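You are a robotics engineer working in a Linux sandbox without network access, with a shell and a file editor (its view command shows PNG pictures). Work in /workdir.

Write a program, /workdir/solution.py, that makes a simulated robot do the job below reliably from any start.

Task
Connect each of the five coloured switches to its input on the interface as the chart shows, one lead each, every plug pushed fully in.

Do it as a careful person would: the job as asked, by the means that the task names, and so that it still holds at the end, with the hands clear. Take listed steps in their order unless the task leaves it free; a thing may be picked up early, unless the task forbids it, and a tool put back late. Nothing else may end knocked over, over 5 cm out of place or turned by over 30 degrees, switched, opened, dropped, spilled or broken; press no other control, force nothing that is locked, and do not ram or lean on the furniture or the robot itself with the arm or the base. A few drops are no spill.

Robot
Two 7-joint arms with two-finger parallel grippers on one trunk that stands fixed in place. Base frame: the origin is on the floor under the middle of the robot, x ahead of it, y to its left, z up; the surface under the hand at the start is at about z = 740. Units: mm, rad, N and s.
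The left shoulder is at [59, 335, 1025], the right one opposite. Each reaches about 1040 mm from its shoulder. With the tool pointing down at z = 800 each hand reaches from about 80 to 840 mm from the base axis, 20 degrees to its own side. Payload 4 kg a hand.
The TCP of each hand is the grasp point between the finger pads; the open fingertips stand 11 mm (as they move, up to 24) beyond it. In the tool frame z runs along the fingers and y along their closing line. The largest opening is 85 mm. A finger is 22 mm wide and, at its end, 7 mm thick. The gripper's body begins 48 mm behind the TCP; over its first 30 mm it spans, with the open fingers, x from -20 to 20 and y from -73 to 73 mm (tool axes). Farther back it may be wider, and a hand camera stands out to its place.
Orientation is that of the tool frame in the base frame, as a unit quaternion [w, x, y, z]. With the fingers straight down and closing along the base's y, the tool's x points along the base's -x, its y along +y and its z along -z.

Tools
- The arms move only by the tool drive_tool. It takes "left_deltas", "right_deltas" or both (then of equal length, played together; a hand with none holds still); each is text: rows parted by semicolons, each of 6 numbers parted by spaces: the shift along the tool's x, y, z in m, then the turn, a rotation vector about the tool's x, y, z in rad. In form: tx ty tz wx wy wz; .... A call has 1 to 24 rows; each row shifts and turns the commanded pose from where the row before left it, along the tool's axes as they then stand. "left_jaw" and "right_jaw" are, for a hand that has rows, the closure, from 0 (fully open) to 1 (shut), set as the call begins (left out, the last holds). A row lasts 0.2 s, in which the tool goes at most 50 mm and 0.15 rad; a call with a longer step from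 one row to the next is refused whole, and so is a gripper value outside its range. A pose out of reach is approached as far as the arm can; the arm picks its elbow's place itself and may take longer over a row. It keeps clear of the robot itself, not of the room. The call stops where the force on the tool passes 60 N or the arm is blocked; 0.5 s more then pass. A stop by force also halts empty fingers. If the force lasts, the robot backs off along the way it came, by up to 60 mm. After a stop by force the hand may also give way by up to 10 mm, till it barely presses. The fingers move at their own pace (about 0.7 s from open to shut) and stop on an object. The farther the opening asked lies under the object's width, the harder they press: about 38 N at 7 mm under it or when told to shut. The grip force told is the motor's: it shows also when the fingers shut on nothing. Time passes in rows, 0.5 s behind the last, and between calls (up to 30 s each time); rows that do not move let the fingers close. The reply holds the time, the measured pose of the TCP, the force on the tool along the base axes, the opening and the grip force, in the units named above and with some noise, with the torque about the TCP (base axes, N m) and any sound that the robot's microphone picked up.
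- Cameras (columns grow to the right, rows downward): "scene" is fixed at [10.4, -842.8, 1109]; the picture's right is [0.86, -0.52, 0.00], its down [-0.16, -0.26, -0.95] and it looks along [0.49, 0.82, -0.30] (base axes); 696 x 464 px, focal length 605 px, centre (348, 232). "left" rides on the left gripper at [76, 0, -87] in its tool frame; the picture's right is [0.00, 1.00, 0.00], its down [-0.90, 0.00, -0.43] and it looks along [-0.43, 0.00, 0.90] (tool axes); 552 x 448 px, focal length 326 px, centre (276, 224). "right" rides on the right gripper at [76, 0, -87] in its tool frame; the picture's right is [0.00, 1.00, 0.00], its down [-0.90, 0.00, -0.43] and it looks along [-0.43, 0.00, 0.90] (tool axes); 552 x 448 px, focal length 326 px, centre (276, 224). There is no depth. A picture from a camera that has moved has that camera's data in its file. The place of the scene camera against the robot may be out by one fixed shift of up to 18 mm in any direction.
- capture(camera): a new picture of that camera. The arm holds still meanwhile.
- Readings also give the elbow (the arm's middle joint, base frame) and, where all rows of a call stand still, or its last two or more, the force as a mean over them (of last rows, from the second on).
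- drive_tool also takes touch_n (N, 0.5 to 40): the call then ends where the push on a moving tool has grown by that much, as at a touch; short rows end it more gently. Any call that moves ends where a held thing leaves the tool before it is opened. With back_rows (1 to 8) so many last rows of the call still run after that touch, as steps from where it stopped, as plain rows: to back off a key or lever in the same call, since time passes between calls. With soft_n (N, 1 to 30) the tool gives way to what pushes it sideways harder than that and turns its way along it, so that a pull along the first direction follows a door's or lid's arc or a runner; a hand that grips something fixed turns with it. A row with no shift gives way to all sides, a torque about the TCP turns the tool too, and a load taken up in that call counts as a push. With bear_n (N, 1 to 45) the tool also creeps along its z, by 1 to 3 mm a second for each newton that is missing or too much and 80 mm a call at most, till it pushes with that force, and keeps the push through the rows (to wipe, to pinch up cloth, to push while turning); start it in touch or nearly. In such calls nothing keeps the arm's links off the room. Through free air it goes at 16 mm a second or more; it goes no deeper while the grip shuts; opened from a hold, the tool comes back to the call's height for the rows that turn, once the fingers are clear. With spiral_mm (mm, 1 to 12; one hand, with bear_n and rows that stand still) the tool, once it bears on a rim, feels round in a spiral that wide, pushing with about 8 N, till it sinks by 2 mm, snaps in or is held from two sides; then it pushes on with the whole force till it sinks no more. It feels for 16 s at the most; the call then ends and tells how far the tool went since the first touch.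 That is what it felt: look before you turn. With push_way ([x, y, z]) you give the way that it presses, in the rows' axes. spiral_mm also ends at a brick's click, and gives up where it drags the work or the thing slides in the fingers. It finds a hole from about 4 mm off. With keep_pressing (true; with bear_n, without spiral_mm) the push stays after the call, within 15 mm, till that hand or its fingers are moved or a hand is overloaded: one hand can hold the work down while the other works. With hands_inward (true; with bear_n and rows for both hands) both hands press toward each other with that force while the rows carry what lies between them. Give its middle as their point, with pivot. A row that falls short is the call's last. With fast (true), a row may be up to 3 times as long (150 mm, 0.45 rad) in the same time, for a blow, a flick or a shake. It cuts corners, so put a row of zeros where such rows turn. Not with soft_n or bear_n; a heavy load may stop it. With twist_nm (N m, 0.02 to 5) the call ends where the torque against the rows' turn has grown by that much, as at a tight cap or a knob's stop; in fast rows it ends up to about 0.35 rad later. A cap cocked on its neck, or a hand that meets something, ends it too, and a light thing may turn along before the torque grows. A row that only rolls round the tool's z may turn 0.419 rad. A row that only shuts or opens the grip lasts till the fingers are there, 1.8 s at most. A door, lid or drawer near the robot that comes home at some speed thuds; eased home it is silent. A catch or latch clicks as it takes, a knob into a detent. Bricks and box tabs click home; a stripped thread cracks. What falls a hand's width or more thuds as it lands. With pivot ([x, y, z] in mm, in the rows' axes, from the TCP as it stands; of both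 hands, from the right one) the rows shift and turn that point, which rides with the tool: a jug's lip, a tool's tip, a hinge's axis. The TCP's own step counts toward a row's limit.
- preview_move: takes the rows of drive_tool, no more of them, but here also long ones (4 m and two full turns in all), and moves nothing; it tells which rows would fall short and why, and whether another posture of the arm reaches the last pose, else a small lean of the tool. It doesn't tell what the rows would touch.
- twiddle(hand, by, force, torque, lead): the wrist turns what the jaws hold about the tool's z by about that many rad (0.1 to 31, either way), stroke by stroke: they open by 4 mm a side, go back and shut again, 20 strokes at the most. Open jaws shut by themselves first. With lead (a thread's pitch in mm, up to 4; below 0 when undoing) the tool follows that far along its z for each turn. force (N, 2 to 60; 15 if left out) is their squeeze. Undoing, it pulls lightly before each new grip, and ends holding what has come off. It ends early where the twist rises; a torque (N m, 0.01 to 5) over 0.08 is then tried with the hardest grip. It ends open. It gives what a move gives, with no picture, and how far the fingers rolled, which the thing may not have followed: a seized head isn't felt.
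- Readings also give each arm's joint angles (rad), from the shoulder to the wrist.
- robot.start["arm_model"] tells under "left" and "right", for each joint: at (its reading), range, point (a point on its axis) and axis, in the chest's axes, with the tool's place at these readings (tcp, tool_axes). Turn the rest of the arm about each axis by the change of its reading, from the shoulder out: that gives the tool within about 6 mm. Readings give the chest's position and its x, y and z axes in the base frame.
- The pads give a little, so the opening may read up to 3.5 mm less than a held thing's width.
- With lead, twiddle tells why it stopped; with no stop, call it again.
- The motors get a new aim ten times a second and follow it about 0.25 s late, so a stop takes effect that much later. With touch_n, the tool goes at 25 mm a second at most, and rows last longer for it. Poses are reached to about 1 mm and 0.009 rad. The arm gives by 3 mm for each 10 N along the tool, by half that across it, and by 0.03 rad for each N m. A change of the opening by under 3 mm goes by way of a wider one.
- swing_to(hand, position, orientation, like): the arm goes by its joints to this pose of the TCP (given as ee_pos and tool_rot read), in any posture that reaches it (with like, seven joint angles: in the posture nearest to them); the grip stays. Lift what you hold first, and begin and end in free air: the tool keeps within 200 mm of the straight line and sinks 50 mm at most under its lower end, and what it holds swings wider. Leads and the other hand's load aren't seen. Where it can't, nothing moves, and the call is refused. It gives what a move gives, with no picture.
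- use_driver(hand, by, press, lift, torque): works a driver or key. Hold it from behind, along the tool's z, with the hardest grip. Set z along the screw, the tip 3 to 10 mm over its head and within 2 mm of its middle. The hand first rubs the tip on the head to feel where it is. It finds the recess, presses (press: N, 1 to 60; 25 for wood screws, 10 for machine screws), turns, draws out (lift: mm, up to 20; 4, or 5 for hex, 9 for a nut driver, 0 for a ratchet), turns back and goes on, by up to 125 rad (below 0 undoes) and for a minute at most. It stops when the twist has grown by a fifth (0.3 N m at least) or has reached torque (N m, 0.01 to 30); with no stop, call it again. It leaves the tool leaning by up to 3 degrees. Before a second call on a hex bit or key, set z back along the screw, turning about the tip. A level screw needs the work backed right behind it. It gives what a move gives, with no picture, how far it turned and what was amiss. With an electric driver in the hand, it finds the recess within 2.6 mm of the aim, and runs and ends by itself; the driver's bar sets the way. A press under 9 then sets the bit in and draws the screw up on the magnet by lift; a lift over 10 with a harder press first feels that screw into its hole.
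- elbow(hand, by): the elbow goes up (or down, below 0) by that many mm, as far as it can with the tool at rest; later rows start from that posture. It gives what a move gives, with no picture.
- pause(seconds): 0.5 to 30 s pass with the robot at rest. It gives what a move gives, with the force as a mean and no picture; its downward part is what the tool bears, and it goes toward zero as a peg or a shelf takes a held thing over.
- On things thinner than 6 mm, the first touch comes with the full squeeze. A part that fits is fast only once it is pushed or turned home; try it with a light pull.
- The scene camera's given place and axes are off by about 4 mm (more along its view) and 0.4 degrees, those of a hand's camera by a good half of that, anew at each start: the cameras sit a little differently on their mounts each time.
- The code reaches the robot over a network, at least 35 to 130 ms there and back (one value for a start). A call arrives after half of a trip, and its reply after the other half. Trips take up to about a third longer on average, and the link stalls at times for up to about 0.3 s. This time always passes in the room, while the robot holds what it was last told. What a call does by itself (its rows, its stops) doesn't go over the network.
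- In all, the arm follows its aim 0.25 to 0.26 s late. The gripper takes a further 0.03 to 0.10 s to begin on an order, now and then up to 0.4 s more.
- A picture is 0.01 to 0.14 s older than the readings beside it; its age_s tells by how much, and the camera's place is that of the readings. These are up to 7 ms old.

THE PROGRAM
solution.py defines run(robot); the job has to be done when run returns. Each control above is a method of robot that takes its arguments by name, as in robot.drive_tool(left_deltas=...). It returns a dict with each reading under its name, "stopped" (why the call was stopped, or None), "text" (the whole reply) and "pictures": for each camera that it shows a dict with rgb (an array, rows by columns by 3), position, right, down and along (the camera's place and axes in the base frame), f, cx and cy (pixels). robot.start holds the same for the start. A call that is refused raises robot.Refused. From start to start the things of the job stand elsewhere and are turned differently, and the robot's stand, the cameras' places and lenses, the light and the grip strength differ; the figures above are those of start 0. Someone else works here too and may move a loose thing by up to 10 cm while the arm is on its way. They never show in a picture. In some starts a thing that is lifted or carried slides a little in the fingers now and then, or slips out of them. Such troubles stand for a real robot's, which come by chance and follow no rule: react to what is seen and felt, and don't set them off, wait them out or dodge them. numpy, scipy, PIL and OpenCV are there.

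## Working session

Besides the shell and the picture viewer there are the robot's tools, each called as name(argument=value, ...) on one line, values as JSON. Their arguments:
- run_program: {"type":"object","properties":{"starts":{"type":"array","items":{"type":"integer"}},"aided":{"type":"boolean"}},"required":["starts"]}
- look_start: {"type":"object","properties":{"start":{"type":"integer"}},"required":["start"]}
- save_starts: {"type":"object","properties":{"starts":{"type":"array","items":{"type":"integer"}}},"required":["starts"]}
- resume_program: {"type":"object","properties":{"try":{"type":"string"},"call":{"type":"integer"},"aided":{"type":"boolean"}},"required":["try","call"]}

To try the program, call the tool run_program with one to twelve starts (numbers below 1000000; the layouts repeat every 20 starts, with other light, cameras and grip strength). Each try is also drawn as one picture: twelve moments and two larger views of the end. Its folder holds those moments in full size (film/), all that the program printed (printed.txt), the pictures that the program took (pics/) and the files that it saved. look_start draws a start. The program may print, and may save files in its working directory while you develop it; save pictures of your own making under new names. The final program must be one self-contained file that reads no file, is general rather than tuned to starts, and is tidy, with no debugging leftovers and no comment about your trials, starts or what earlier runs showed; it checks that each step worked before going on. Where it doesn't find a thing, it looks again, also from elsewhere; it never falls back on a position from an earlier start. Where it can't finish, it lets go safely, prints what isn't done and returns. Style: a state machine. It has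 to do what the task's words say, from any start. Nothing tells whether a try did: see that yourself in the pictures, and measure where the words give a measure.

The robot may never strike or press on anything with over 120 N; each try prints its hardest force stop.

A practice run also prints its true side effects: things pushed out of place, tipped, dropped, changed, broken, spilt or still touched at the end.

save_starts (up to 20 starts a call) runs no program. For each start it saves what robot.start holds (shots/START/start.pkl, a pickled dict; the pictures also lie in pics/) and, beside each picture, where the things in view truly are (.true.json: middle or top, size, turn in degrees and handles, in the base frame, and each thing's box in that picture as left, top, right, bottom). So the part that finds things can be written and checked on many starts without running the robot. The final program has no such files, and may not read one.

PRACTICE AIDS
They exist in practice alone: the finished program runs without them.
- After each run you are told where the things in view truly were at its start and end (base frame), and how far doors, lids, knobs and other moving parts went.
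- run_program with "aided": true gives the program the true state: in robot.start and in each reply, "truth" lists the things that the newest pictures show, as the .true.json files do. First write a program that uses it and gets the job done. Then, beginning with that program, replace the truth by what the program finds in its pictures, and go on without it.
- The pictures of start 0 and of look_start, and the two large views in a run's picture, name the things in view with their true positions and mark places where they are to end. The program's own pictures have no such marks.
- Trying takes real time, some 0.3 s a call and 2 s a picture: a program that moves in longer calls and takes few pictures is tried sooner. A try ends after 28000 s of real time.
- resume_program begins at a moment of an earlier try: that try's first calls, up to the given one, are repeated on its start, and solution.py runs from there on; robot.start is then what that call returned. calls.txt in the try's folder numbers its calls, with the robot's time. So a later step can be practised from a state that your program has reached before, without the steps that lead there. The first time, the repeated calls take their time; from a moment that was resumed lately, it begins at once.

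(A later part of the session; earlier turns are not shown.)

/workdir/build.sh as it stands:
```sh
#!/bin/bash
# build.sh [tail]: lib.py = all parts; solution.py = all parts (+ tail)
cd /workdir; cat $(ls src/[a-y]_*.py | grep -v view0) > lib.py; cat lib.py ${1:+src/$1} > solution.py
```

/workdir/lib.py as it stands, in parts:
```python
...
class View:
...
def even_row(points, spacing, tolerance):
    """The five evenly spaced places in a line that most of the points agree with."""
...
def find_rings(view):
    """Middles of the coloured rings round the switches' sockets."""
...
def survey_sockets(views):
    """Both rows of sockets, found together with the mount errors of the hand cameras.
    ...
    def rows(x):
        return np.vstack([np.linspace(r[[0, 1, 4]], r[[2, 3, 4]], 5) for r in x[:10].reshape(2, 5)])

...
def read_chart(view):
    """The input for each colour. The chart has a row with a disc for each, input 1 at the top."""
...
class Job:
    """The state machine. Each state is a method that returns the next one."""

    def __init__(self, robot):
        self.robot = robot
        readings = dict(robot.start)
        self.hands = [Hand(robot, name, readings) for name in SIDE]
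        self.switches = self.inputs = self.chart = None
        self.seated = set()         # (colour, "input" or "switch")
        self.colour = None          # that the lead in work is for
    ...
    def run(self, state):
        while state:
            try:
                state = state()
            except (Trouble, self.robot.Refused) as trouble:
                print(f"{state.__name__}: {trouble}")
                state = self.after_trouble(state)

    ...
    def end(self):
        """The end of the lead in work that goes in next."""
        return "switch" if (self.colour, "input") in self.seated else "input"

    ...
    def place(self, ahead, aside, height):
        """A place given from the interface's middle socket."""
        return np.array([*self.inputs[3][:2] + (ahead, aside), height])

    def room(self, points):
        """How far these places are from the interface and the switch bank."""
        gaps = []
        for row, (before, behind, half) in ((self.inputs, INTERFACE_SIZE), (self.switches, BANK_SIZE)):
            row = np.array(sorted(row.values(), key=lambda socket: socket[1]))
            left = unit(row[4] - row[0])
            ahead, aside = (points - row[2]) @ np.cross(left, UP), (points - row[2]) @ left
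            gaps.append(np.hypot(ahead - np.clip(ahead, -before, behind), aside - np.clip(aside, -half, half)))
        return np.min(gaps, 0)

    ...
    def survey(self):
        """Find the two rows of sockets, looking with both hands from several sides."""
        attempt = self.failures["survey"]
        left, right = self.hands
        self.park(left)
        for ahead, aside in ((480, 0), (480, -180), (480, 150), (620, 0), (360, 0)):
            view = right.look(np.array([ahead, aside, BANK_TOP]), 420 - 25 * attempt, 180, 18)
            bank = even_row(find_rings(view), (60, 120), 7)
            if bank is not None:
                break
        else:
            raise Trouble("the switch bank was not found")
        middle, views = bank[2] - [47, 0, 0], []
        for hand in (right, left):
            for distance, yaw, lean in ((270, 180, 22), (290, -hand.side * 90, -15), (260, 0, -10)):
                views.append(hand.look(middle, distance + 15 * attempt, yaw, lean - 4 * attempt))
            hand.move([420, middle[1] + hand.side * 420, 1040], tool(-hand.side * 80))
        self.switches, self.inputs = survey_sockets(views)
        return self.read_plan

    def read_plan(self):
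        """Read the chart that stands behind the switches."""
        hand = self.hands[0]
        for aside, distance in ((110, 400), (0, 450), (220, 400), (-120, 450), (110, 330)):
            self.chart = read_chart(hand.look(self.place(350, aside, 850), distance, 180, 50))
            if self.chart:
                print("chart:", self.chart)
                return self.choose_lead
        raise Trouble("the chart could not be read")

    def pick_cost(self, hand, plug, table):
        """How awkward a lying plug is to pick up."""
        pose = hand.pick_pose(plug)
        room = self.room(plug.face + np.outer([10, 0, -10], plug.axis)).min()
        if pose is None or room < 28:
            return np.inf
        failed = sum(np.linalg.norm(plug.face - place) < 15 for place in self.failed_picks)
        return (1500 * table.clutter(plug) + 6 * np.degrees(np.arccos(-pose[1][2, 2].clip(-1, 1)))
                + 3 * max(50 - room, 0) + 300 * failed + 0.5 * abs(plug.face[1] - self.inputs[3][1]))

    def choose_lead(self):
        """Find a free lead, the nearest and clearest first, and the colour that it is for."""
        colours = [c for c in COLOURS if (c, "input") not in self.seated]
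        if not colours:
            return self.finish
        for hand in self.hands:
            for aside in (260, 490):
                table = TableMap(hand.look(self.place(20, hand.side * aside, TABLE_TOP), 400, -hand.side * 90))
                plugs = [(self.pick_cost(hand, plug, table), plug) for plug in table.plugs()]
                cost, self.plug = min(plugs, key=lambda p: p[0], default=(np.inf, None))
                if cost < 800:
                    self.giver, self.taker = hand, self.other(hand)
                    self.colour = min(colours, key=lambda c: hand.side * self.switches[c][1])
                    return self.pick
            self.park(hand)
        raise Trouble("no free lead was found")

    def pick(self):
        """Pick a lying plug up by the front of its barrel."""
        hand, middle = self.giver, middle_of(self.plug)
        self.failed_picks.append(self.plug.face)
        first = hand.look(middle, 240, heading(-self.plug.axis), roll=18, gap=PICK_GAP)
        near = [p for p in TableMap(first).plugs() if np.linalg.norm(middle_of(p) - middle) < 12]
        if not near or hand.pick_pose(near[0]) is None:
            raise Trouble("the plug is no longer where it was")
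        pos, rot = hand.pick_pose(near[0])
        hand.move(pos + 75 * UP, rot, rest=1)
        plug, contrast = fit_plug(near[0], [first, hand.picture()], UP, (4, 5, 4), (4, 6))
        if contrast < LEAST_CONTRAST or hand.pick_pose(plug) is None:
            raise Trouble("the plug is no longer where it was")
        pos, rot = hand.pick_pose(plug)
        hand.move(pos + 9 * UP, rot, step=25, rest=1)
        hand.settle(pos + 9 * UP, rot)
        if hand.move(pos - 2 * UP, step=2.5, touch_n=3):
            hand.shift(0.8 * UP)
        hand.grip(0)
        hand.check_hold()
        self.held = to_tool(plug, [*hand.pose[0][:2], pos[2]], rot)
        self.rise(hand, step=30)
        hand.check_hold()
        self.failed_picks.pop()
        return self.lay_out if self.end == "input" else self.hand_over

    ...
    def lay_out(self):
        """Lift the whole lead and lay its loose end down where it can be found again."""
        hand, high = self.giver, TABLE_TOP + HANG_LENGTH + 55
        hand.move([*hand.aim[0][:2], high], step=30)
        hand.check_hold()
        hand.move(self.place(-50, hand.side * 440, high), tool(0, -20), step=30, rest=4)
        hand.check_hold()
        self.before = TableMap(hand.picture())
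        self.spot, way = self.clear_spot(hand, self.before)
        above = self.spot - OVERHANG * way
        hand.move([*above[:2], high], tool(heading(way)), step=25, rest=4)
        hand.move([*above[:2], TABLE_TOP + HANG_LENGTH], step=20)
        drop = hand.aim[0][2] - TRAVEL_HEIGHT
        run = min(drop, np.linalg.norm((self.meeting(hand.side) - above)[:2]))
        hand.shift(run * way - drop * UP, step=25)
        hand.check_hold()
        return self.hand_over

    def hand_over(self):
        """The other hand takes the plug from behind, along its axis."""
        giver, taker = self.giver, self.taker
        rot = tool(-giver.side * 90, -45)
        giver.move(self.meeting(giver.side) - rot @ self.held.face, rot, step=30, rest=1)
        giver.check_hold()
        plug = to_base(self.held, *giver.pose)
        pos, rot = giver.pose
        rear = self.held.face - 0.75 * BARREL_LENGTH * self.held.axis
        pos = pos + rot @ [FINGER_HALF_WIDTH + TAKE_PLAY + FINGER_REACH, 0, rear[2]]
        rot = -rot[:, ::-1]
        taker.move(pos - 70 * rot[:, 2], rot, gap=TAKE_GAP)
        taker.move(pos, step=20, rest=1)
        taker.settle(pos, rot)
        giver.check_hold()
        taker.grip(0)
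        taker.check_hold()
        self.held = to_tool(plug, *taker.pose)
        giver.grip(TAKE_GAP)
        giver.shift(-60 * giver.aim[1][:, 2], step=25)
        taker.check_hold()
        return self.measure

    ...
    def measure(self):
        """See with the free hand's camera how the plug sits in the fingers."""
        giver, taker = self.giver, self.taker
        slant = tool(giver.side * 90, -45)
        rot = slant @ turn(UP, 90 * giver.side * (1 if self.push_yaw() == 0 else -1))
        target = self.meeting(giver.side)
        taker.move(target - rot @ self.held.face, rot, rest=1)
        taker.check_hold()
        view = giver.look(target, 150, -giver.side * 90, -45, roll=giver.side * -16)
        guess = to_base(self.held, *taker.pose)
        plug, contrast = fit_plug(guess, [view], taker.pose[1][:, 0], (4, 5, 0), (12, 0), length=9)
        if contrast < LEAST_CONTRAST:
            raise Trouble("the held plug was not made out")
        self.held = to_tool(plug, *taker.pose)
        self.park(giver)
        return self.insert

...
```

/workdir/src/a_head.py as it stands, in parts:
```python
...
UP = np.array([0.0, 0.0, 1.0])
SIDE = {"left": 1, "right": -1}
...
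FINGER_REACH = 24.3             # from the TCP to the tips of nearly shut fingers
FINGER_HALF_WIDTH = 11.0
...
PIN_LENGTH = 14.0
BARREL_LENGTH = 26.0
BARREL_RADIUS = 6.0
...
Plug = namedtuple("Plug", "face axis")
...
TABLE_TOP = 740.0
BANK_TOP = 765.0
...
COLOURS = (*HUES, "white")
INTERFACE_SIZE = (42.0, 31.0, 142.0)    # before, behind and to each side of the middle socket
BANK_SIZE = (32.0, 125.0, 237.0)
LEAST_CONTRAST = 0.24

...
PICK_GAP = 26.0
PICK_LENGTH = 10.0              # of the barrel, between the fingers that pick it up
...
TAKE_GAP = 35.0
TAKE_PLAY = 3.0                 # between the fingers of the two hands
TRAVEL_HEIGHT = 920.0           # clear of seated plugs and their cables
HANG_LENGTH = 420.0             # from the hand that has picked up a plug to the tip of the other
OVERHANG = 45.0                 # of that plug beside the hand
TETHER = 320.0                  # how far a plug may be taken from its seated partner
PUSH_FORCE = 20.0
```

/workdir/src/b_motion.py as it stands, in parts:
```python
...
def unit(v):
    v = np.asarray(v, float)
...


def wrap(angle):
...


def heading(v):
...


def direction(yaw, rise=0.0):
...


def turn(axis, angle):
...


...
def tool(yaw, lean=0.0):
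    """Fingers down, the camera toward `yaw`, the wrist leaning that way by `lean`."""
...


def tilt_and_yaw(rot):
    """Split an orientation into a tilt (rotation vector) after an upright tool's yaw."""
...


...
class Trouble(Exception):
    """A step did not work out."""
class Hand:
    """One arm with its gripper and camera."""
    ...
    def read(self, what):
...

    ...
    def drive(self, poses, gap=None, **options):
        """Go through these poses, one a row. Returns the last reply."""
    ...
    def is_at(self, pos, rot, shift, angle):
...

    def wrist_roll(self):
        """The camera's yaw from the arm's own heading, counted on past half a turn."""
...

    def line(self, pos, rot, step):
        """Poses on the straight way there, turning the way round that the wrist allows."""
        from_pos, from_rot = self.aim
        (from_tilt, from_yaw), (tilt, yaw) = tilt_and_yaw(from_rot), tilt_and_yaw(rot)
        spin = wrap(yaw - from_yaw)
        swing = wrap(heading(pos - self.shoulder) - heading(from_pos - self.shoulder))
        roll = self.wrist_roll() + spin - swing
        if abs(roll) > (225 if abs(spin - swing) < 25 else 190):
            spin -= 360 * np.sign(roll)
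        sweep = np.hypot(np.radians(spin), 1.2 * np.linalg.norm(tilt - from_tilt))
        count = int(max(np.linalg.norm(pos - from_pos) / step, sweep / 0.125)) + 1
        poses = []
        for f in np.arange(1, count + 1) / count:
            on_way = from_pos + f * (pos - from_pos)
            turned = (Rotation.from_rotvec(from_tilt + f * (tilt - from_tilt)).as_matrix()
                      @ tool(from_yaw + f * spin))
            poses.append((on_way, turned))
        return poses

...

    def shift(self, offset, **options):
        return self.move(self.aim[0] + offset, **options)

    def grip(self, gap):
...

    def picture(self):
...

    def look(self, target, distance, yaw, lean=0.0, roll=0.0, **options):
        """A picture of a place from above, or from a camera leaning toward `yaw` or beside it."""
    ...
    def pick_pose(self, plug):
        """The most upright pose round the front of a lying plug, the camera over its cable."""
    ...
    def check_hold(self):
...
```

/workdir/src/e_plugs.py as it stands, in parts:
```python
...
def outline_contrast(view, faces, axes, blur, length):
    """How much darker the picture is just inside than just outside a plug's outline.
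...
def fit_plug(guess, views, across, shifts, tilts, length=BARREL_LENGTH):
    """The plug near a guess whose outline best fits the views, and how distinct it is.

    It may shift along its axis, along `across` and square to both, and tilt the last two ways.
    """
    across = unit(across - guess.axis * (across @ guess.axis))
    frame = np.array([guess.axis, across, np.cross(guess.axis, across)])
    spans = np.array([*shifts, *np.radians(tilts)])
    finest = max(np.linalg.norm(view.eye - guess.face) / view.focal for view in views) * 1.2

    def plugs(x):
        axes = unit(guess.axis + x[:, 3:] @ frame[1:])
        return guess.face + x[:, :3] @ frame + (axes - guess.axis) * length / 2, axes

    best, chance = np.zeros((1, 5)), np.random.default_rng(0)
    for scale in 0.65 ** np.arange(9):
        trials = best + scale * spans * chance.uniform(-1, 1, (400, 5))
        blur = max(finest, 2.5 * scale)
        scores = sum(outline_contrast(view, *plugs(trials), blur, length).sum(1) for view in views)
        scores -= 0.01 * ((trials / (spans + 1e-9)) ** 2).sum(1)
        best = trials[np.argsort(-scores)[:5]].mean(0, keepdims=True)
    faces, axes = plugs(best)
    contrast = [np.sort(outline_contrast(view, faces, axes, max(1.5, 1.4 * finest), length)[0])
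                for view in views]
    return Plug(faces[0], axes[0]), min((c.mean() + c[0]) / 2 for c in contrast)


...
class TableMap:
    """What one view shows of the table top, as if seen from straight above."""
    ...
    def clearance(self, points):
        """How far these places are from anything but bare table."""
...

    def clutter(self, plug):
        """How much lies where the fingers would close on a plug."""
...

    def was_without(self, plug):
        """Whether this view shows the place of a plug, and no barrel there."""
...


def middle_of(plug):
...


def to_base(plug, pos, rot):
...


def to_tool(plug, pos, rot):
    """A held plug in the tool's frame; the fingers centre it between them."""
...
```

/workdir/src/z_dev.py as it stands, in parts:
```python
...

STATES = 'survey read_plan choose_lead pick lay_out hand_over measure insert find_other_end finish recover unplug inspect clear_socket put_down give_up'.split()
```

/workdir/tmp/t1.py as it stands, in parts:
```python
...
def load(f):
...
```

View /workdir/runs/009_start0/film.png

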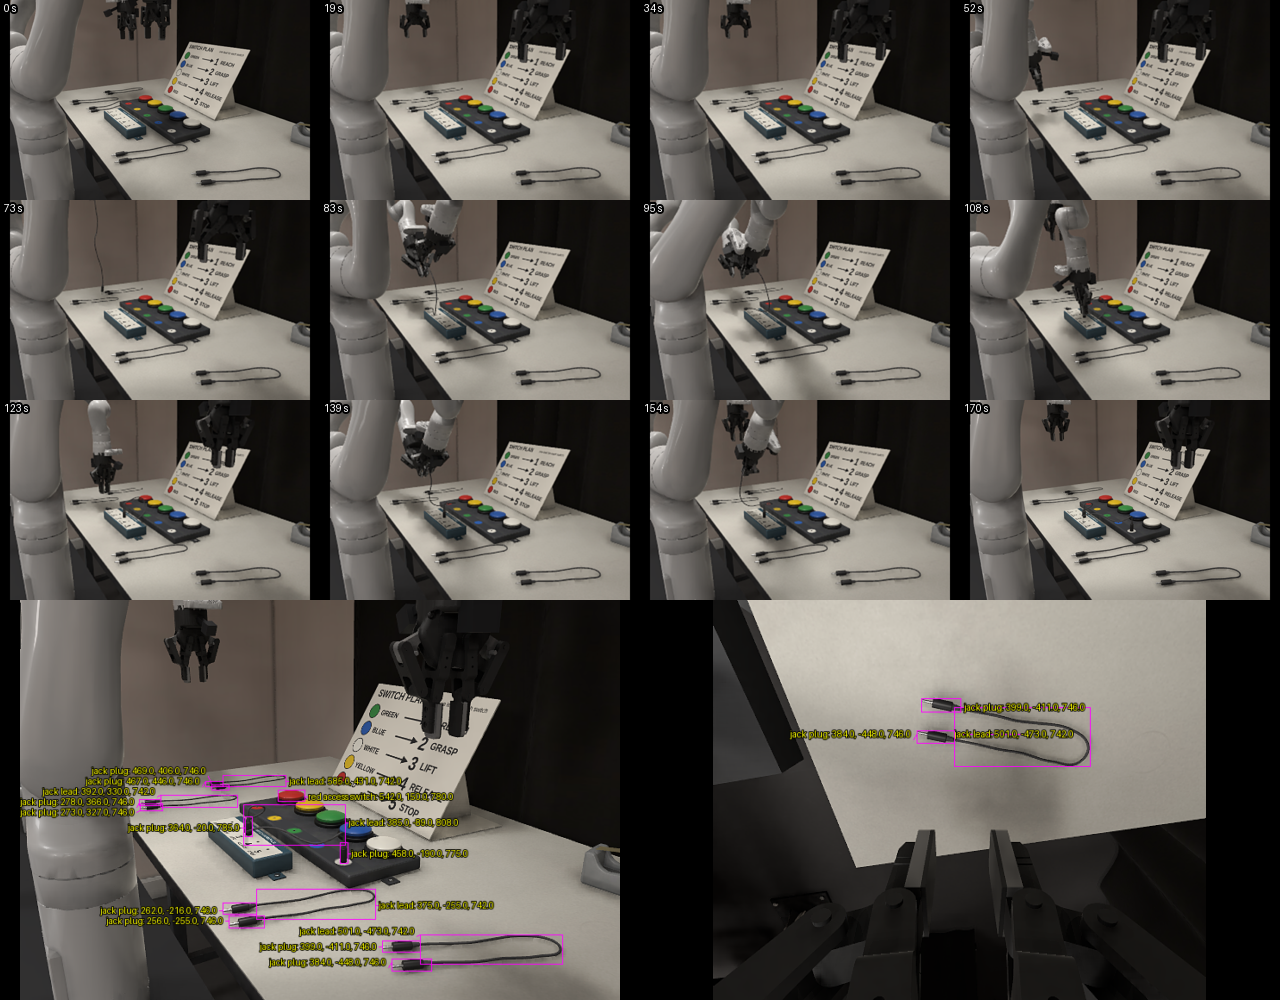

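```bash
cd /workdir; cat > tmp/vv.py <<'E'
# vv.py run cols scale n...   montage of captured views
import sys,pickle,glob,numpy as np,cv2
from PIL import Image
run,cols,sc=sys.argv[1],int(sys.argv[2]),float(sys.argv[3])
ims=[]
for n in sys.argv[4:]:
    r=run
    if ':' in n: r,n=n.split(':')
    f=glob.glob(f'/workdir/runs/{r}*/v{int(n):04d}.pkl')[0]; cam,p,t=pickle.load(open(f,'rb')); im=np.array(p['rgb'],np.uint8)
    im=cv2.resize(im[60:360,60:430],(552,448),interpolation=cv2.INTER_CUBIC) if cam=='scene' else im
    im=np.ascontiguousarray((255*(im/255.)**0.75).astype(np.uint8)); cv2.putText(im,f'{r} {n}',(5,440),0,.6,(255,255,0),2)
    ims.append(cv2.resize(im,None,fx=sc,fy=sc,interpolation=cv2.INTER_AREA if sc<1 else cv2.INTER_CUBIC))
ims+=[ims[0]*0]*(-len(ims)%cols)
Image.fromarray(np.vstack([np.hstack(ims[i:i+cols]) for i in range(0,len(ims),cols)])).save('/workdir/tmp/v.png')
E
python tmp/vv.py 009 3 1 24 26 34 38 46 49 58 60 64 80 83 92; grep -c . runs/009_start0/calls.txt; grep -o "\[[0-9]*\] t[0-9]* .*heard.*" runs/009_start0/log.txt | sed 's/.*commanded//'
```

```text
92
 pose is now t ['the right tool went since the first touch: [0.3, 0.4, -6.0]', 'heard: snap']
 pose is now t ['the right tool went since the first touch: [-0.8, 1.4, -13.4]', 'heard: snap']
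```

View /workdir/tmp/v.png

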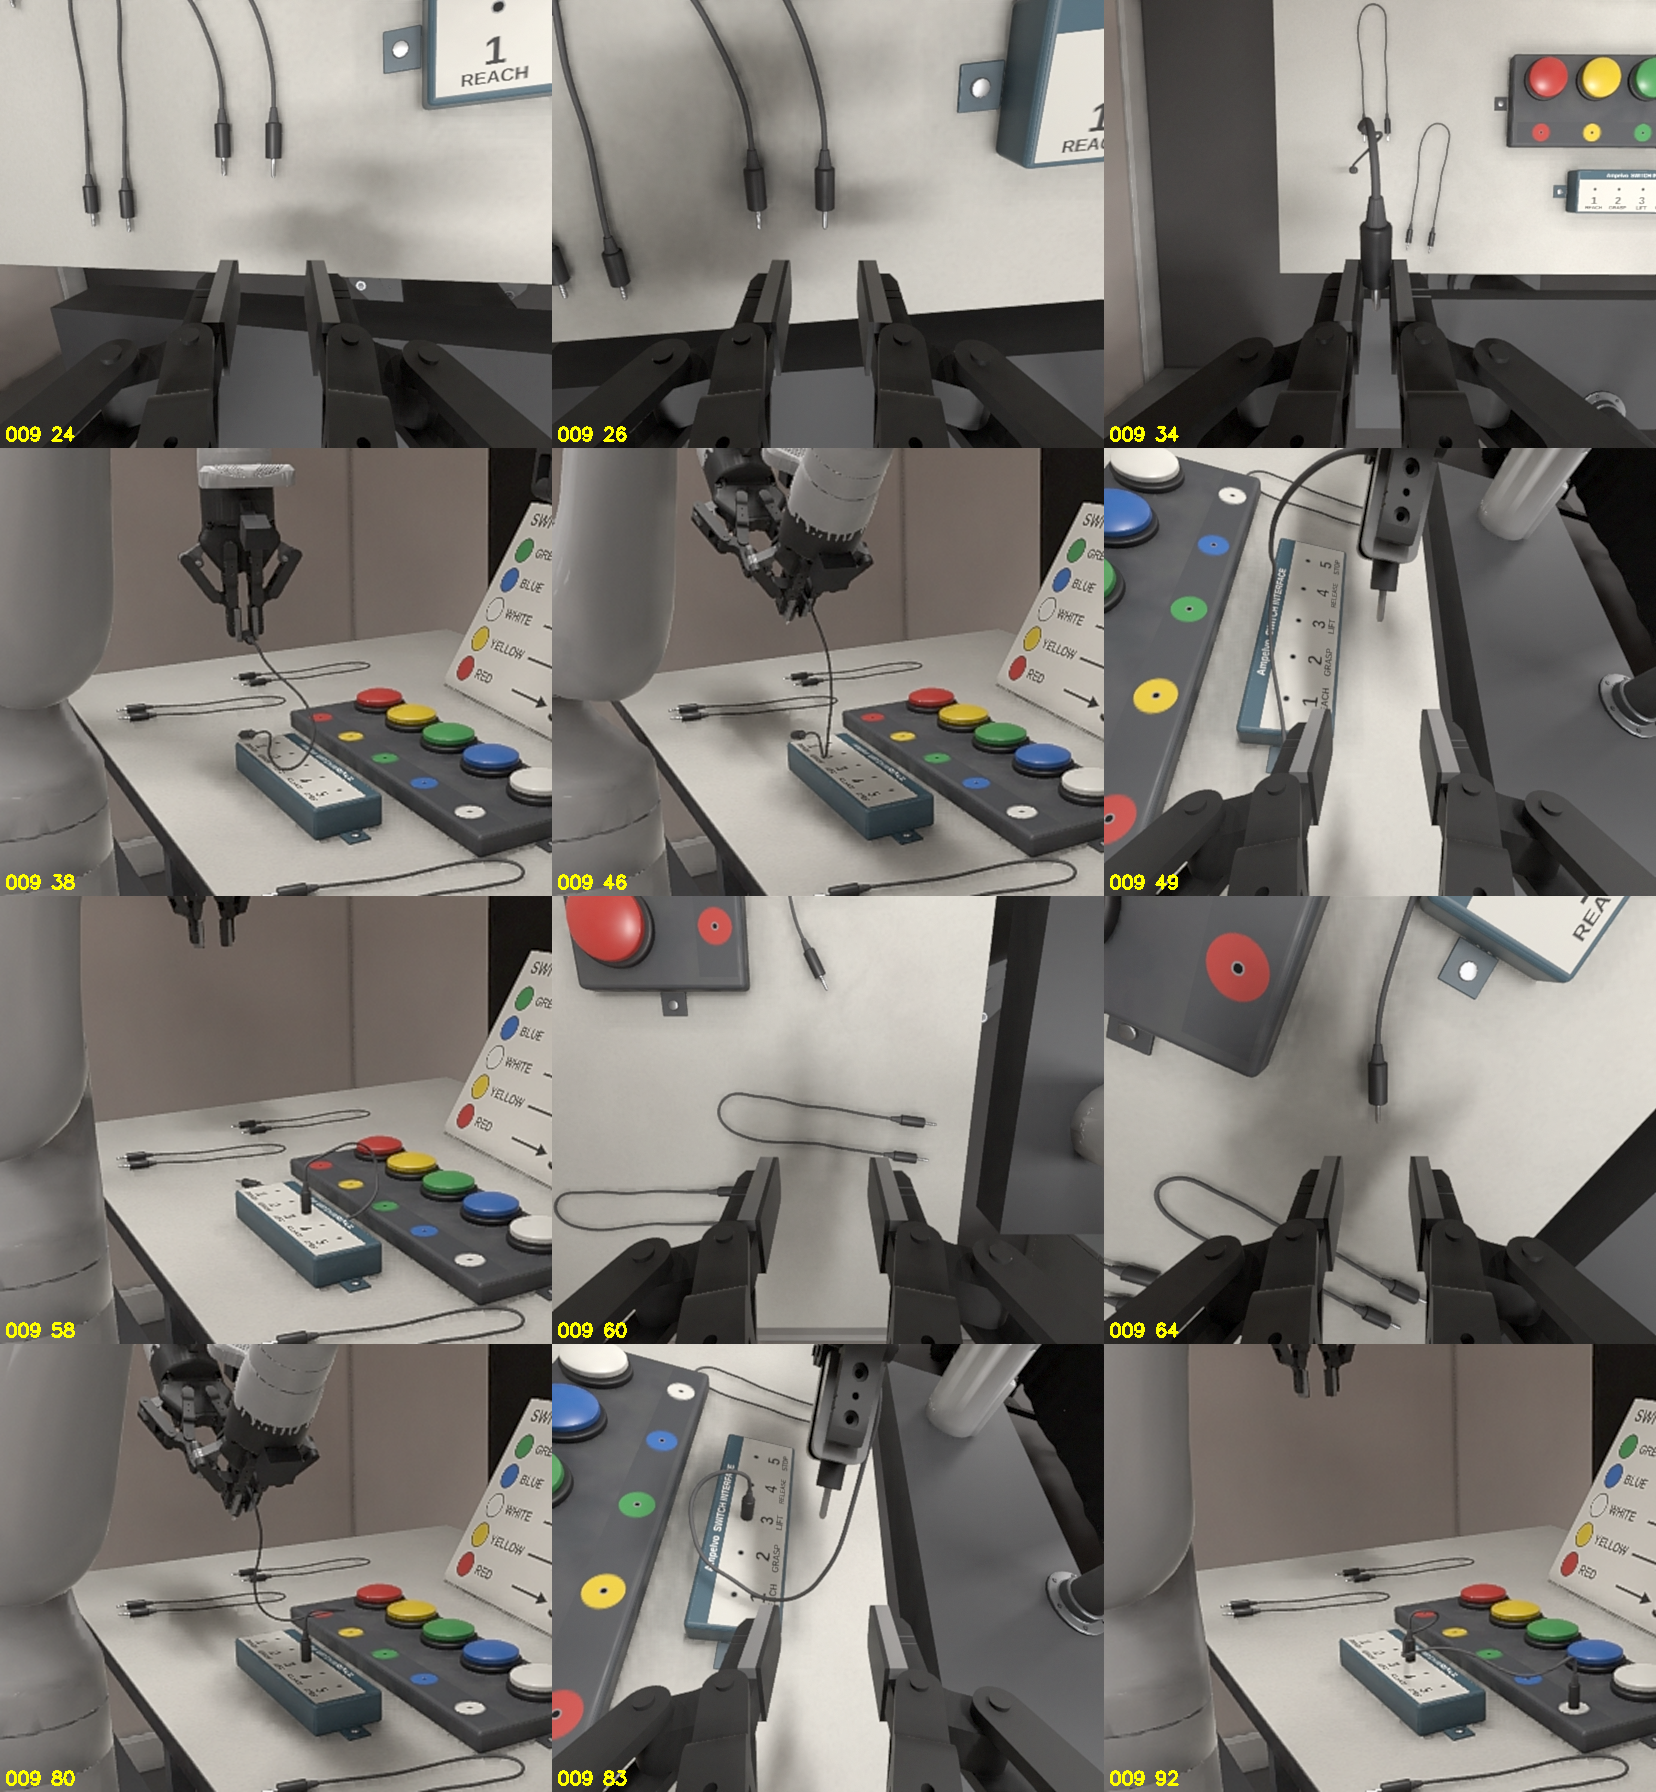

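```bash
cd /workdir; python - <<'E'
s=open('src/e_plugs.py').read()
s=s.replace('''    contrast = [np.sort(outline_contrast(view, faces, axes, max(1.5, 1.4 * finest), length)[0])
                for view in views]
    return Plug(faces[0], axes[0]), min((c.mean() + c[0]) / 2 for c in contrast)''','''    contrast = [outline_contrast(view, faces, axes, max(1.5, 1.4 * finest), length)[0] for view in views]
    return Plug(faces[0], axes[0]), min((c.mean() + c[:3].min()) / 2 for c in contrast)''')
open('src/e_plugs.py','w').write(s)

s=open('src/b_motion.py').read()
a=s.index('    def line(')
b=s.index('    def shift(')
s=s[:a]+'''    def line(self, pos, rot, step, twist):
        """Poses on the straight way there, turning the way round that the wrist allows."""
        from_pos, from_rot = self.aim
        (from_tilt, from_yaw), (tilt, yaw) = tilt_and_yaw(from_rot), tilt_and_yaw(rot)
        spin = wrap(yaw - from_yaw)
        swing = wrap(heading(pos - self.shoulder) - heading(from_pos - self.shoulder))
        roll = self.wrist_roll() + spin - swing
        if abs(roll) > (225 if abs(spin - swing) < 25 else 190):
            spin -= 360 * np.sign(roll)

        def pose_at(part):
            tilted = Rotation.from_rotvec(from_tilt + part * (tilt - from_tilt)).as_matrix()
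            return from_pos + part * (pos - from_pos), tilted @ tool(from_yaw + part * spin)

        turns = [pose_at(part)[1] for part in np.linspace(0, 1, 11)]
        sweep = 10 * np.radians(max(map(angle_between, turns, turns[1:])))
        count = int(max(np.linalg.norm(pos - from_pos) / step, sweep / twist)) + 1
        return [pose_at(k / count) for k in range(1, count + 1)]

    def move(self, pos, rot=None, step=None, rest=0, **options):
        """Go straight to a pose, and rest there for some rows. Tells whether a touch ended it.

        Without a step (per row), the move is a brisk one of an empty hand through free air.
        """
        pos = np.asarray(pos, float)
        rot = self.aim[1] if rot is None else rot
        if step is None:
            options["fast"] = True
        for _ in range(3):
            poses = self.line(pos, rot, *((75, 0.22) if step is None else (step, 0.12)))
            stopped = self.drive(poses + [(pos, rot)] * rest, **options)["stopped"]
            if stopped and "touch_n" in options:
                return True
            if self.is_at(pos, rot, 8, 3):
                return False
            if stopped:
                break
        raise Trouble(f"the {self.name} hand did not get to {np.round(pos)}")

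    def settle(self):
        """Make up for what the arm has stopped short of its aim."""
        pos, rot = self.aim
        miss = pos - self.pose[0]
        if np.linalg.norm(miss) > 1.2:
            self.drive([(pos + miss / 3, rot)])
            self.aim = pos, rot

'''+s[b:]
open('src/b_motion.py','w').write(s)

s=open('src/a_head.py').read()
s=s.replace("TRAVEL_HEIGHT = 920.0           # clear of seated plugs and their cables\n","CARRY_HEIGHT = 920.0            # keeps a held plug over the seated ones\nCLEAR_HEIGHT = 970.0            # keeps the fingers over their cables too\n")
s=s.replace("OVERHANG = 45.0 ","OVERHANG = 55.0 ").replace("LEAST_CONTRAST = 0.24","LEAST_CONTRAST = 0.27")
s=s.replace("PUSH_FORCE = 20.0\n","PUSH_FORCE = 20.0\nMOST_AWKWARD = 900.0            # pick cost above which a plug is left alone\n")
open('src/a_head.py','w').write(s)
E
cat > src/f_job.py <<'E'


# ---------------------------------------------------------------- the job

class Job:
    """The state machine. Each state is a method that returns the next one."""

    def __init__(self, robot):
        self.robot = robot
        readings = dict(robot.start)
        self.hands = [Hand(robot, name, readings) for name in SIDE]
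        self.switches = self.inputs = self.chart = None
        self.seated = set()         # of (colour, "input" or "switch")
        self.colour = None          # that the lead in work is for
        self.giver = self.taker = None
        self.plug = None            # the lying plug to be picked up next
        self.held = None            # the plug in the frame of the hand that holds it
        self.spot = None            # where the lead's loose end was laid
        self.before = None          # the table there, before it was laid
        self.failed_picks = []
        self.failures = Counter()   # of each state, since a plug last went in
        self.failed = None          # the state that failed last
        self.patience = 40

    def run(self, state):
        while state:
            try:
                state = state()
            except (Trouble, self.robot.Refused) as trouble:
                print(f"{state.__name__}: {trouble}")
                self.failed = state.__name__
                self.failures[self.failed] += 1
                self.patience -= 1
                if self.failed == "finish":
                    break
                state = self.recover if self.patience > 0 and max(self.failures.values()) < 8 else self.finish

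    # -- places

    @property
    def tethered(self):
        """Whether the lead in work has its first plug in, and only that."""
        return (self.colour, "input") in self.seated and (self.colour, "switch") not in self.seated

    @property
    def end(self):
        """The end of the lead in work that goes in next."""
        return "switch" if self.tethered else "input"

    def socket(self, colour, end):
        return self.switches[colour] if end == "switch" else self.inputs[self.chart[colour]]

    def place(self, ahead, aside, height):
        """A place given from the interface's middle socket."""
        return np.array([*self.inputs[3][:2] + (ahead, aside), height])

    def room(self, points):
        """How far these places are from the interface and the switch bank."""
        gaps = []
        for row, (before, behind, half) in ((self.inputs, INTERFACE_SIZE), (self.switches, BANK_SIZE)):
            row = np.array(sorted(row.values(), key=lambda socket: socket[1]))
            left = unit(row[4] - row[0])
            ahead, aside = (points - row[2]) @ np.cross(left, UP), (points - row[2]) @ left
            gaps.append(np.hypot(ahead - np.clip(ahead, -before, behind), aside - np.clip(aside, -half, half)))
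        return np.min(gaps, 0)

    def meeting(self):
        """Where the plug changes hands."""
        return self.place(-35, self.giver.side * 110, CARRY_HEIGHT)

    def set_giver(self, hand):
        self.giver, self.taker = self.hands if hand is self.hands[0] else self.hands[::-1]

    def rise(self, hand, height=CLEAR_HEIGHT, **options):
        if hand.aim[0][2] < height - 15:
            hand.move([*hand.aim[0][:2], height], **{"step": 40, **options})

    def stand_by(self, hand, aside=330, **options):
        """Take an empty hand out of the other's way."""
        self.rise(hand, CARRY_HEIGHT - 20)
        hand.move(self.place(20, hand.side * aside, 1020), tool(-hand.side * 90), **options)

    # -- states: getting to know the desk

    def survey(self):
        """Find the two rows of sockets, looking with both hands from several sides."""
        attempt = self.failures["survey"]
        left, right = self.hands
        left.move([430, 420, 1060], tool(-120))
        for ahead, aside in ((480, 0), (480, -180), (480, 150), (620, 0), (360, 0)):
            view = right.look(np.array([ahead, aside, BANK_TOP]), 420 - 20 * attempt, 180, 18)
            bank = even_row(find_rings(view), (60, 120), 7)
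            if bank is not None:
                break
        else:
            raise Trouble("the switch bank was not found")
        middle, views = bank[2] - [47, 0, 0], []
        for hand in (right, left):
            for distance, yaw, lean in ((270, 180, 22), (290, -hand.side * 90, -15), (260, 0, -10)):
                views.append(hand.look(middle, distance + 12 * attempt, yaw, lean - 3 * attempt))
            hand.move([420, middle[1] + hand.side * 400, 1040], tool(-hand.side * 90))
        self.switches, self.inputs = survey_sockets(views)
        return self.read_plan

    def read_plan(self):
        """Read the chart that stands behind the switches."""
        hand, lean = self.hands[0], 50 - 3 * self.failures["read_plan"]
        for aside, distance in ((110, 400), (0, 450), (220, 400), (-120, 450), (110, 330)):
            self.chart = read_chart(hand.look(self.place(350, aside, 850), distance, 180, lean))
            if self.chart:
                print("chart:", self.chart)
                return self.choose_lead
        raise Trouble("the chart could not be read")

    # -- states: from the table into the socket

    def pick_cost(self, hand, plug, table):
        """How awkward a lying plug is to pick up."""
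        pose = hand.pick_pose(plug)
        room = self.room(plug.face + np.outer([10, 0, -10], plug.axis)).min()
        if pose is None or room < 24:
            return np.inf
        slant = np.degrees(np.arccos(min(-pose[1][2, 2], 1)))
        failed = sum(np.linalg.norm(plug.face - place) < 15 for place in self.failed_picks)
        return (1500 * table.clutter(plug) + 6 * slant + 3 * max(50 - room, 0) + 250 * failed
                + 0.5 * abs(plug.face[1] - self.inputs[3][1]))

    def choose_lead(self):
        """Find a free lead, the nearest and clearest first, and the colour that it is for."""
        colours = [c for c in COLOURS if (c, "input") not in self.seated]
        if not colours:
            return self.finish
        attempt = self.failures["choose_lead"]
        places = [(20, 270), (20, 500)] + [(-60, 60), (200, 400), (0, 650)] * (attempt > 0)
        for hand in self.hands if self.giver is None else (self.giver, self.taker):
            self.set_giver(hand)
            if self.taker.side * (self.taker.aim[0] - self.inputs[3])[1] < 300:
                self.stand_by(self.taker)
            for ahead, aside in places:
                target = self.place(ahead, hand.side * (aside - 15 * attempt), TABLE_TOP)
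                table = TableMap(hand.look(target, 400, -hand.side * 90))
                plugs = [(self.pick_cost(hand, plug, table), plug) for plug in table.plugs()]
                cost, self.plug = min(plugs, key=lambda p: p[0], default=(np.inf, None))
                if cost < MOST_AWKWARD:
                    self.colour = min(colours, key=lambda c: hand.side * self.switches[c][1])
                    return self.pick
        raise Trouble("no free lead was found")

    def pick(self):
        """Pick a lying plug up by the front of its barrel."""
        hand, middle = self.giver, middle_of(self.plug)
        self.failed_picks.append(self.plug.face)
        first = hand.look(middle, 260, heading(-self.plug.axis), roll=18, gap=PICK_GAP)
        near = [p for p in TableMap(first).plugs() if np.linalg.norm(middle_of(p) - middle) < 15]
        if not near or hand.pick_pose(near[0]) is None:
            raise Trouble("the plug is no longer where it was")
        pos, rot = hand.pick_pose(near[0])
        hand.move(pos + 75 * UP, rot, step=40, rest=1)
        plug, contrast = fit_plug(near[0], [first, hand.picture()], UP, (4, 5, 4), (4, 6))
        if contrast < LEAST_CONTRAST or hand.pick_pose(plug) is None:
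            raise Trouble("the plug is no longer where it was")
        pos, rot = hand.pick_pose(plug)
        hand.move(pos + 9 * UP, rot, step=25)
        hand.settle()
        if hand.move(pos - 2 * UP, step=3, touch_n=3):
            hand.shift(0.8 * UP, step=3)
        hand.grip(0)
        hand.check_hold()
        self.held = to_tool(plug, [*hand.pose[0][:2], pos[2]], rot)
        self.rise(hand, CARRY_HEIGHT, step=35)
        hand.check_hold()
        self.failed_picks.pop()
        return self.hand_over if self.tethered else self.lay_out

    def clear_spot(self, hand, table):
        """A place for the loose end, and the way from there toward the socket."""
        socket = self.socket(self.colour, "input")
        spots = np.array([self.place(ahead, hand.side * aside, TABLE_TOP + BARREL_RADIUS)
                          for ahead in range(-90, 61, 10) for aside in range(200, 341, 10)])
        ways = unit((socket - [20, 0, 0] - spots) * [1, 1, 0])
        trails = spots[:, None] + ways[:, None] * np.arange(0, 61, 15)[:, None]
        free = np.minimum(table.clearance(trails), self.room(trails)).min(1)

        def merit(k):
            stretch = np.linalg.norm((spots[k] - socket)[:2])
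            slack = hand.slack(spots[k] + 20 * UP, tool(0))
            return min(free[k], 45) + 0.5 * min(slack, 10) - 0.2 * abs(stretch - TETHER)

        best = max(range(len(spots)), key=merit)
        return spots[best], ways[best]

    def lay_out(self):
        """Lift the whole lead and lay its loose end down where it can be found again."""
        hand, high = self.giver, TABLE_TOP + HANG_LENGTH + 55
        self.rise(hand, high)
        hand.move(self.place(-35, hand.side * 440, high), tool(0, -20), step=35, rest=2)
        hand.check_hold()
        self.before = TableMap(hand.picture())
        self.spot, way = self.clear_spot(hand, self.before)
        above = self.spot - OVERHANG * way
        hand.move([*above[:2], high], tool(heading(way)), step=30, rest=2)
        hand.move([*above[:2], TABLE_TOP + HANG_LENGTH], step=25)
        run = np.linalg.norm((self.meeting() - above)[:2])
        hand.move([*(above + run * way)[:2], CARRY_HEIGHT + 30], step=30)
        hand.check_hold()
        return self.hand_over

    def hand_over(self):
        """The other hand takes the plug from behind, along its axis."""
        giver, taker = self.giver, self.taker
        rot = tool(-giver.side * 90, -45)
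        giver.move(self.meeting() - rot @ self.held.face, rot, step=35, rest=1)
        giver.check_hold()
        pos, rot = giver.pose
        plug = to_base(self.held, pos, rot)
        rear = self.held.face - 0.75 * BARREL_LENGTH * self.held.axis
        play = TAKE_PLAY + 2 * self.failures["hand_over"]
        pos, rot = pos + rot @ [FINGER_HALF_WIDTH + play + FINGER_REACH, 0, rear[2]], -rot[:, ::-1]
        taker.move(pos - 70 * rot[:, 2], rot, gap=TAKE_GAP)
        taker.move(pos, step=20)
        taker.settle()
        giver.check_hold()
        taker.grip(0)
        taker.check_hold()
        self.held = to_tool(plug, *taker.pose)
        giver.grip(TAKE_GAP)
        giver.shift(-50 * giver.aim[1][:, 2], step=25)
        taker.check_hold()
        return self.measure

    def push_yaw(self):
        return YAWS[self.end]

    def measure(self):
        """See with the free hand's camera how the plug sits in the fingers."""
        giver, taker = self.giver, self.taker
        rot = tool(giver.side * 90, -45) @ turn(UP, 90 * giver.side * (1 if self.push_yaw() == 0 else -1))
        taker.move(self.meeting() - rot @ self.held.face, rot, step=35)
        taker.check_hold()
        for lean, roll in ((-45, 16), (-35, 10), (-50, 24), (-30, 22)):
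            view = giver.look(self.meeting(), 150, -giver.side * 90, lean, -giver.side * roll, step=40)
            guess = to_base(self.held, *taker.pose)
            plug, contrast = fit_plug(guess, [view], taker.pose[1][:, 0], (5, 6, 0), (15, 0), length=9)
            if contrast > LEAST_CONTRAST:
                self.held = to_tool(plug, *taker.pose)
                beside = giver.side * (self.socket(self.colour, self.end) - self.inputs[3])[1]
                self.stand_by(giver, max(330, beside + 260))
                return self.insert
        raise Trouble("the held plug was not made out")

    def insert(self):
        """Push the plug into its socket, feeling for the hole, until it snaps home."""
        hand, socket = self.taker, self.socket(self.colour, self.end)
        rot = tool(self.push_yaw(), np.degrees(np.arctan2(self.held.axis[0], self.held.axis[2])))
        home = socket - rot @ self.held.face
        hand.move([*home[:2], CARRY_HEIGHT], rot, step=35)
        hand.move(home + (PIN_LENGTH + 4) * UP, step=25)
        if self.failures["insert"]:
            self.sweep(hand, home)
        hand.settle()
        hand.check_hold()
        reply = hand.drive([hand.aim] * 2, bear_n=PUSH_FORCE, spiral_mm=4 + min(self.failures["insert"], 3),
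                           push_way=list(self.held.axis))
        if "snap" not in reply["text"] or hand.pose[0][2] - home[2] > 2.5:
            raise Trouble("the plug did not go home")
        hand.grip(24)
        self.seated.add((self.colour, self.end))
        self.failures.clear()
        self.rise(hand, step=35)
        self.stand_by(hand)
        return self.find_other_end if self.tethered else self.choose_lead

    def sweep(self, hand, home):
        """Wipe cables off a socket with the pin, in a widening spiral just over the surface."""
        rot = hand.aim[1]
        angles = np.arange(0, 720, 45)
        low = home + (PIN_LENGTH + 1) * UP
        hand.drive([(low + min(2 + angle / 25, 16) * direction(angle), rot) for angle in angles] + [(low, rot)])

    def find_other_end(self):
        """Find the loose plug of the lead whose first plug is seated: the one that is new there."""
        hand, socket = self.giver, self.socket(self.colour, "input")
        way = unit((socket - self.spot) * [1, 1, 0])

        def misfit(plug):
            offset = (plug.face - self.spot) * [1, 1, 0]
            offset -= way * np.clip(offset @ way, 0, 80)
            return np.linalg.norm(offset) + abs(wrap(heading(-plug.axis) - heading(way)))

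        for target in (self.spot + 30 * way, self.place(-70, hand.side * 100, TABLE_TOP),
                       self.place(0, hand.side * 340, TABLE_TOP)):
            table = TableMap(hand.look(target, 340, -hand.side * 90))
            new = sorted((p for p in table.plugs() if self.before.was_without(p) and self.room(p.face) > 0
                          and np.linalg.norm(p.face - socket) < HANG_LENGTH), key=misfit)
            is_plain = len(new) == 1 or (new and misfit(new[0]) < min(misfit(new[1]) - 40, 80))
            if is_plain and self.pick_cost(hand, new[0], table) < MOST_AWKWARD:
                self.plug = new[0]
                return self.pick
        print(f"the loose end of the {self.colour} lead cannot be picked up; starting that lead again")
        return self.unplug

    # -- states: when something has gone wrong

    def recover(self):
        """Part the hands, and go on from what they still hold."""
        if self.chart is None:
            return self.survey if self.inputs is None else self.read_plan
        holder = next((hand for hand in (self.giver, self.taker) if hand.holds_plug), None)
        for hand in (self.taker, self.giver):
            if hand is not holder:
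                if hand.gap < PICK_GAP - 5:
                    hand.grip(PICK_GAP)
                hand.shift(-60 * hand.aim[1][:, 2], step=25)
                self.stand_by(hand)
        if holder is None:
            return self.find_other_end if self.tethered else self.choose_lead
        self.rise(holder, CARRY_HEIGHT, step=20)
        if self.failures[self.failed] % 3:
            if self.failed in ("measure", "insert"):
                return self.measure
            if self.failed == "hand_over" and holder is self.giver:
                return self.hand_over
        return self.put_down

    def unplug(self):
        """Draw the lead's first plug out again."""
        socket = self.socket(self.colour, "input")
        self.set_giver(max(self.hands, key=lambda hand: hand.side * (socket - self.inputs[3])[1]))
        self.stand_by(self.taker)
        hand, rot = self.giver, tool(-self.giver.side * 45 * (self.failures["unplug"] % 3))
        self.held = Plug(np.array([0, 0, FINGER_REACH + PICK_LENGTH + TAKE_PLAY]), UP)
        pos = socket - rot @ self.held.face
        hand.move([*pos[:2], CLEAR_HEIGHT], rot, gap=TAKE_GAP)
        hand.move(pos + 35 * UP, step=25)
        hand.move(pos, step=5, touch_n=8)
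        hand.grip(0)
        hand.check_hold()
        hand.shift(40 * UP, step=8)
        hand.check_hold()
        self.seated.discard((self.colour, "input"))
        return self.put_down

    def put_down(self):
        """Lay what a hand holds on the table and let go."""
        for hand in self.hands:
            if hand.holds_plug:
                side = self.giver.side if self.tethered else hand.side
                rot = tool(side * 90, -45) if self.held.axis[2] > 0.7 else tool(-side * 90)
                spot = self.spot if self.tethered else self.place(-30, side * 230, TABLE_TOP + BARREL_RADIUS)
                if not self.tethered:
                    high = TABLE_TOP + HANG_LENGTH + 55
                    self.rise(hand, high, step=25)
                    hand.move(self.place(60, side * 480, high), step=30)
                pos = spot - rot @ self.held.face
                hand.move(pos + 150 * UP, rot, step=30)
                hand.move(pos + 25 * UP, step=25)
                hand.move(pos - 5 * UP, step=4, touch_n=3)
                hand.grip(TAKE_GAP)
                self.rise(hand)
                self.stand_by(hand)
        return self.find_other_end if self.tethered else self.choose_lead

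    def finish(self):
        """Leave the hands empty and clear of the work."""
        if self.inputs is not None:
            self.put_down()
            for hand in self.hands:
                self.stand_by(hand, 400)
        return None


YAWS = {"input": 180, "switch": 0}
E
sed -i 's/^TETHER = 320.0 .*/TETHER = 240.0                  # from its seated partner, at which a loose plug is best laid/' src/a_head.py
cat > tmp/cfg.py <<'E'
def hook(job,name,spy):
    if name in('find_other_end','choose_lead','finish','recover'): spy.capture(camera='scene')
    if name in ('choose_lead','finish') and job.seated:
        h=job.giver; h.look(job.place(40,0,775),330,-h.side*90,-10)
    return job.patience<33
E
./build.sh z_dev.py; python -c "import lib"
```

```text
(no output)
```

run_program(starts=[0], aided=true)

```text
start 0: the program ran to its end; ended at 670 s after 399 calls; force stops 0; side effects: none; picture: runs/010_start0/film.png
truly, at the start (base frame, mm): jack lead middle [585.0, 431.0, 742.0]; jack plug middle [467.0, 446.0, 746.0], turned 82.0 degrees; jack plug middle [469.0, 406.0, 746.0], turned 57.0 degrees; jack lead middle [392.0, 330.0, 742.0]; jack plug middle [278.0, 366.0, 746.0], turned 72.0 degrees; jack plug middle [273.0, 327.0, 746.0], turned 46.0 degrees; jack lead middle [428.0, 225.0, 742.0]; jack plug middle [317.0, 226.0, 746.0], turned 74.0 degrees; jack plug middle [313.0, 187.0, 746.0], turned 61.0 degrees; jack lead middle [375.0, -255.0, 742.0]; jack plug middle [262.0, -216.0, 746.0], turned 71.0 degrees; jack plug middle [256.0, -255.0, 746.0], turned 53.0 degrees; jack lead middle [501.0, -473.0, 742.0]; jack plug middle [399.0, -411.0, 746.0], turned 58.0 degrees; jack plug middle [384.0, -448.0, 746.0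], turned 33.0 degrees; red access switch middle [542.0, 150.0, 780.0], slid to -0.0 (shut 0.0, open 3.0)
truly, at the end (base frame, mm): jack lead middle [425.0, 36.0, 795.0]; jack plug middle [458.0, -20.0, 774.0], turned -131.0 degrees; jack plug middle [364.0, 60.0, 785.0], turned -174.0 degrees; jack lead middle [424.0, -34.0, 800.0]; jack plug middle [458.0, -105.0, 775.0], turned -177.0 degrees; jack plug middle [364.0, 20.0, 785.0], turned 168.0 degrees; jack lead middle [386.0, -135.0, 780.0]; jack plug middle [458.0, -190.0, 775.0], turned -8.0 degrees; jack plug middle [364.0, -20.0, 784.0], turned 179.0 degrees; jack lead middle [408.0, 17.0, 811.0]; jack plug middle [364.0, -100.0, 785.0], turned 172.0 degrees; jack plug middle [458.0, 150.0, 774.0], turned 175.0 degrees; jack lead middle [399.0, -22.0, 829.0]; jack plug middle [364.0, -60.0, 785.0], turned -172.0 degrees; jack plug middle [458.0, 65.0, 775.0], turned 174.0 degrees; red access switch middle [542.0, 150.0, 780.0], slid to -0.0 (shut 0.0, open 3.0)
truly, parts that move: red access switch slides from 0 (shut) to 3 (open) mm: -0 at the start, -0 to -0 on the way, -0 at the end; blue access switch slides from 0 (shut) to 3 (open) mm: -0 at the start, -0 to -0 on the way, -0 at the end; green access switch slides from 0 (shut) to 3 (open) mm: -0 at the start, -0 to -0 on the way, -0 at the end; white access switch slides from 0 (shut) to 3 (open) mm: -0 at the start, -0 to -0 on the way, -0 at the end; yellow access switch slides from 0 (shut) to 3 (open) mm: -0 at the start, -0 to -0 on the way, -0 at the end
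chart: {'green': 1, 'blue': 2, 'white': 3, 'yellow': 4, 'red': 5}
insert: the plug did not go home
insert: the plug did not go home
seated 10 calls 399 real 1471
```

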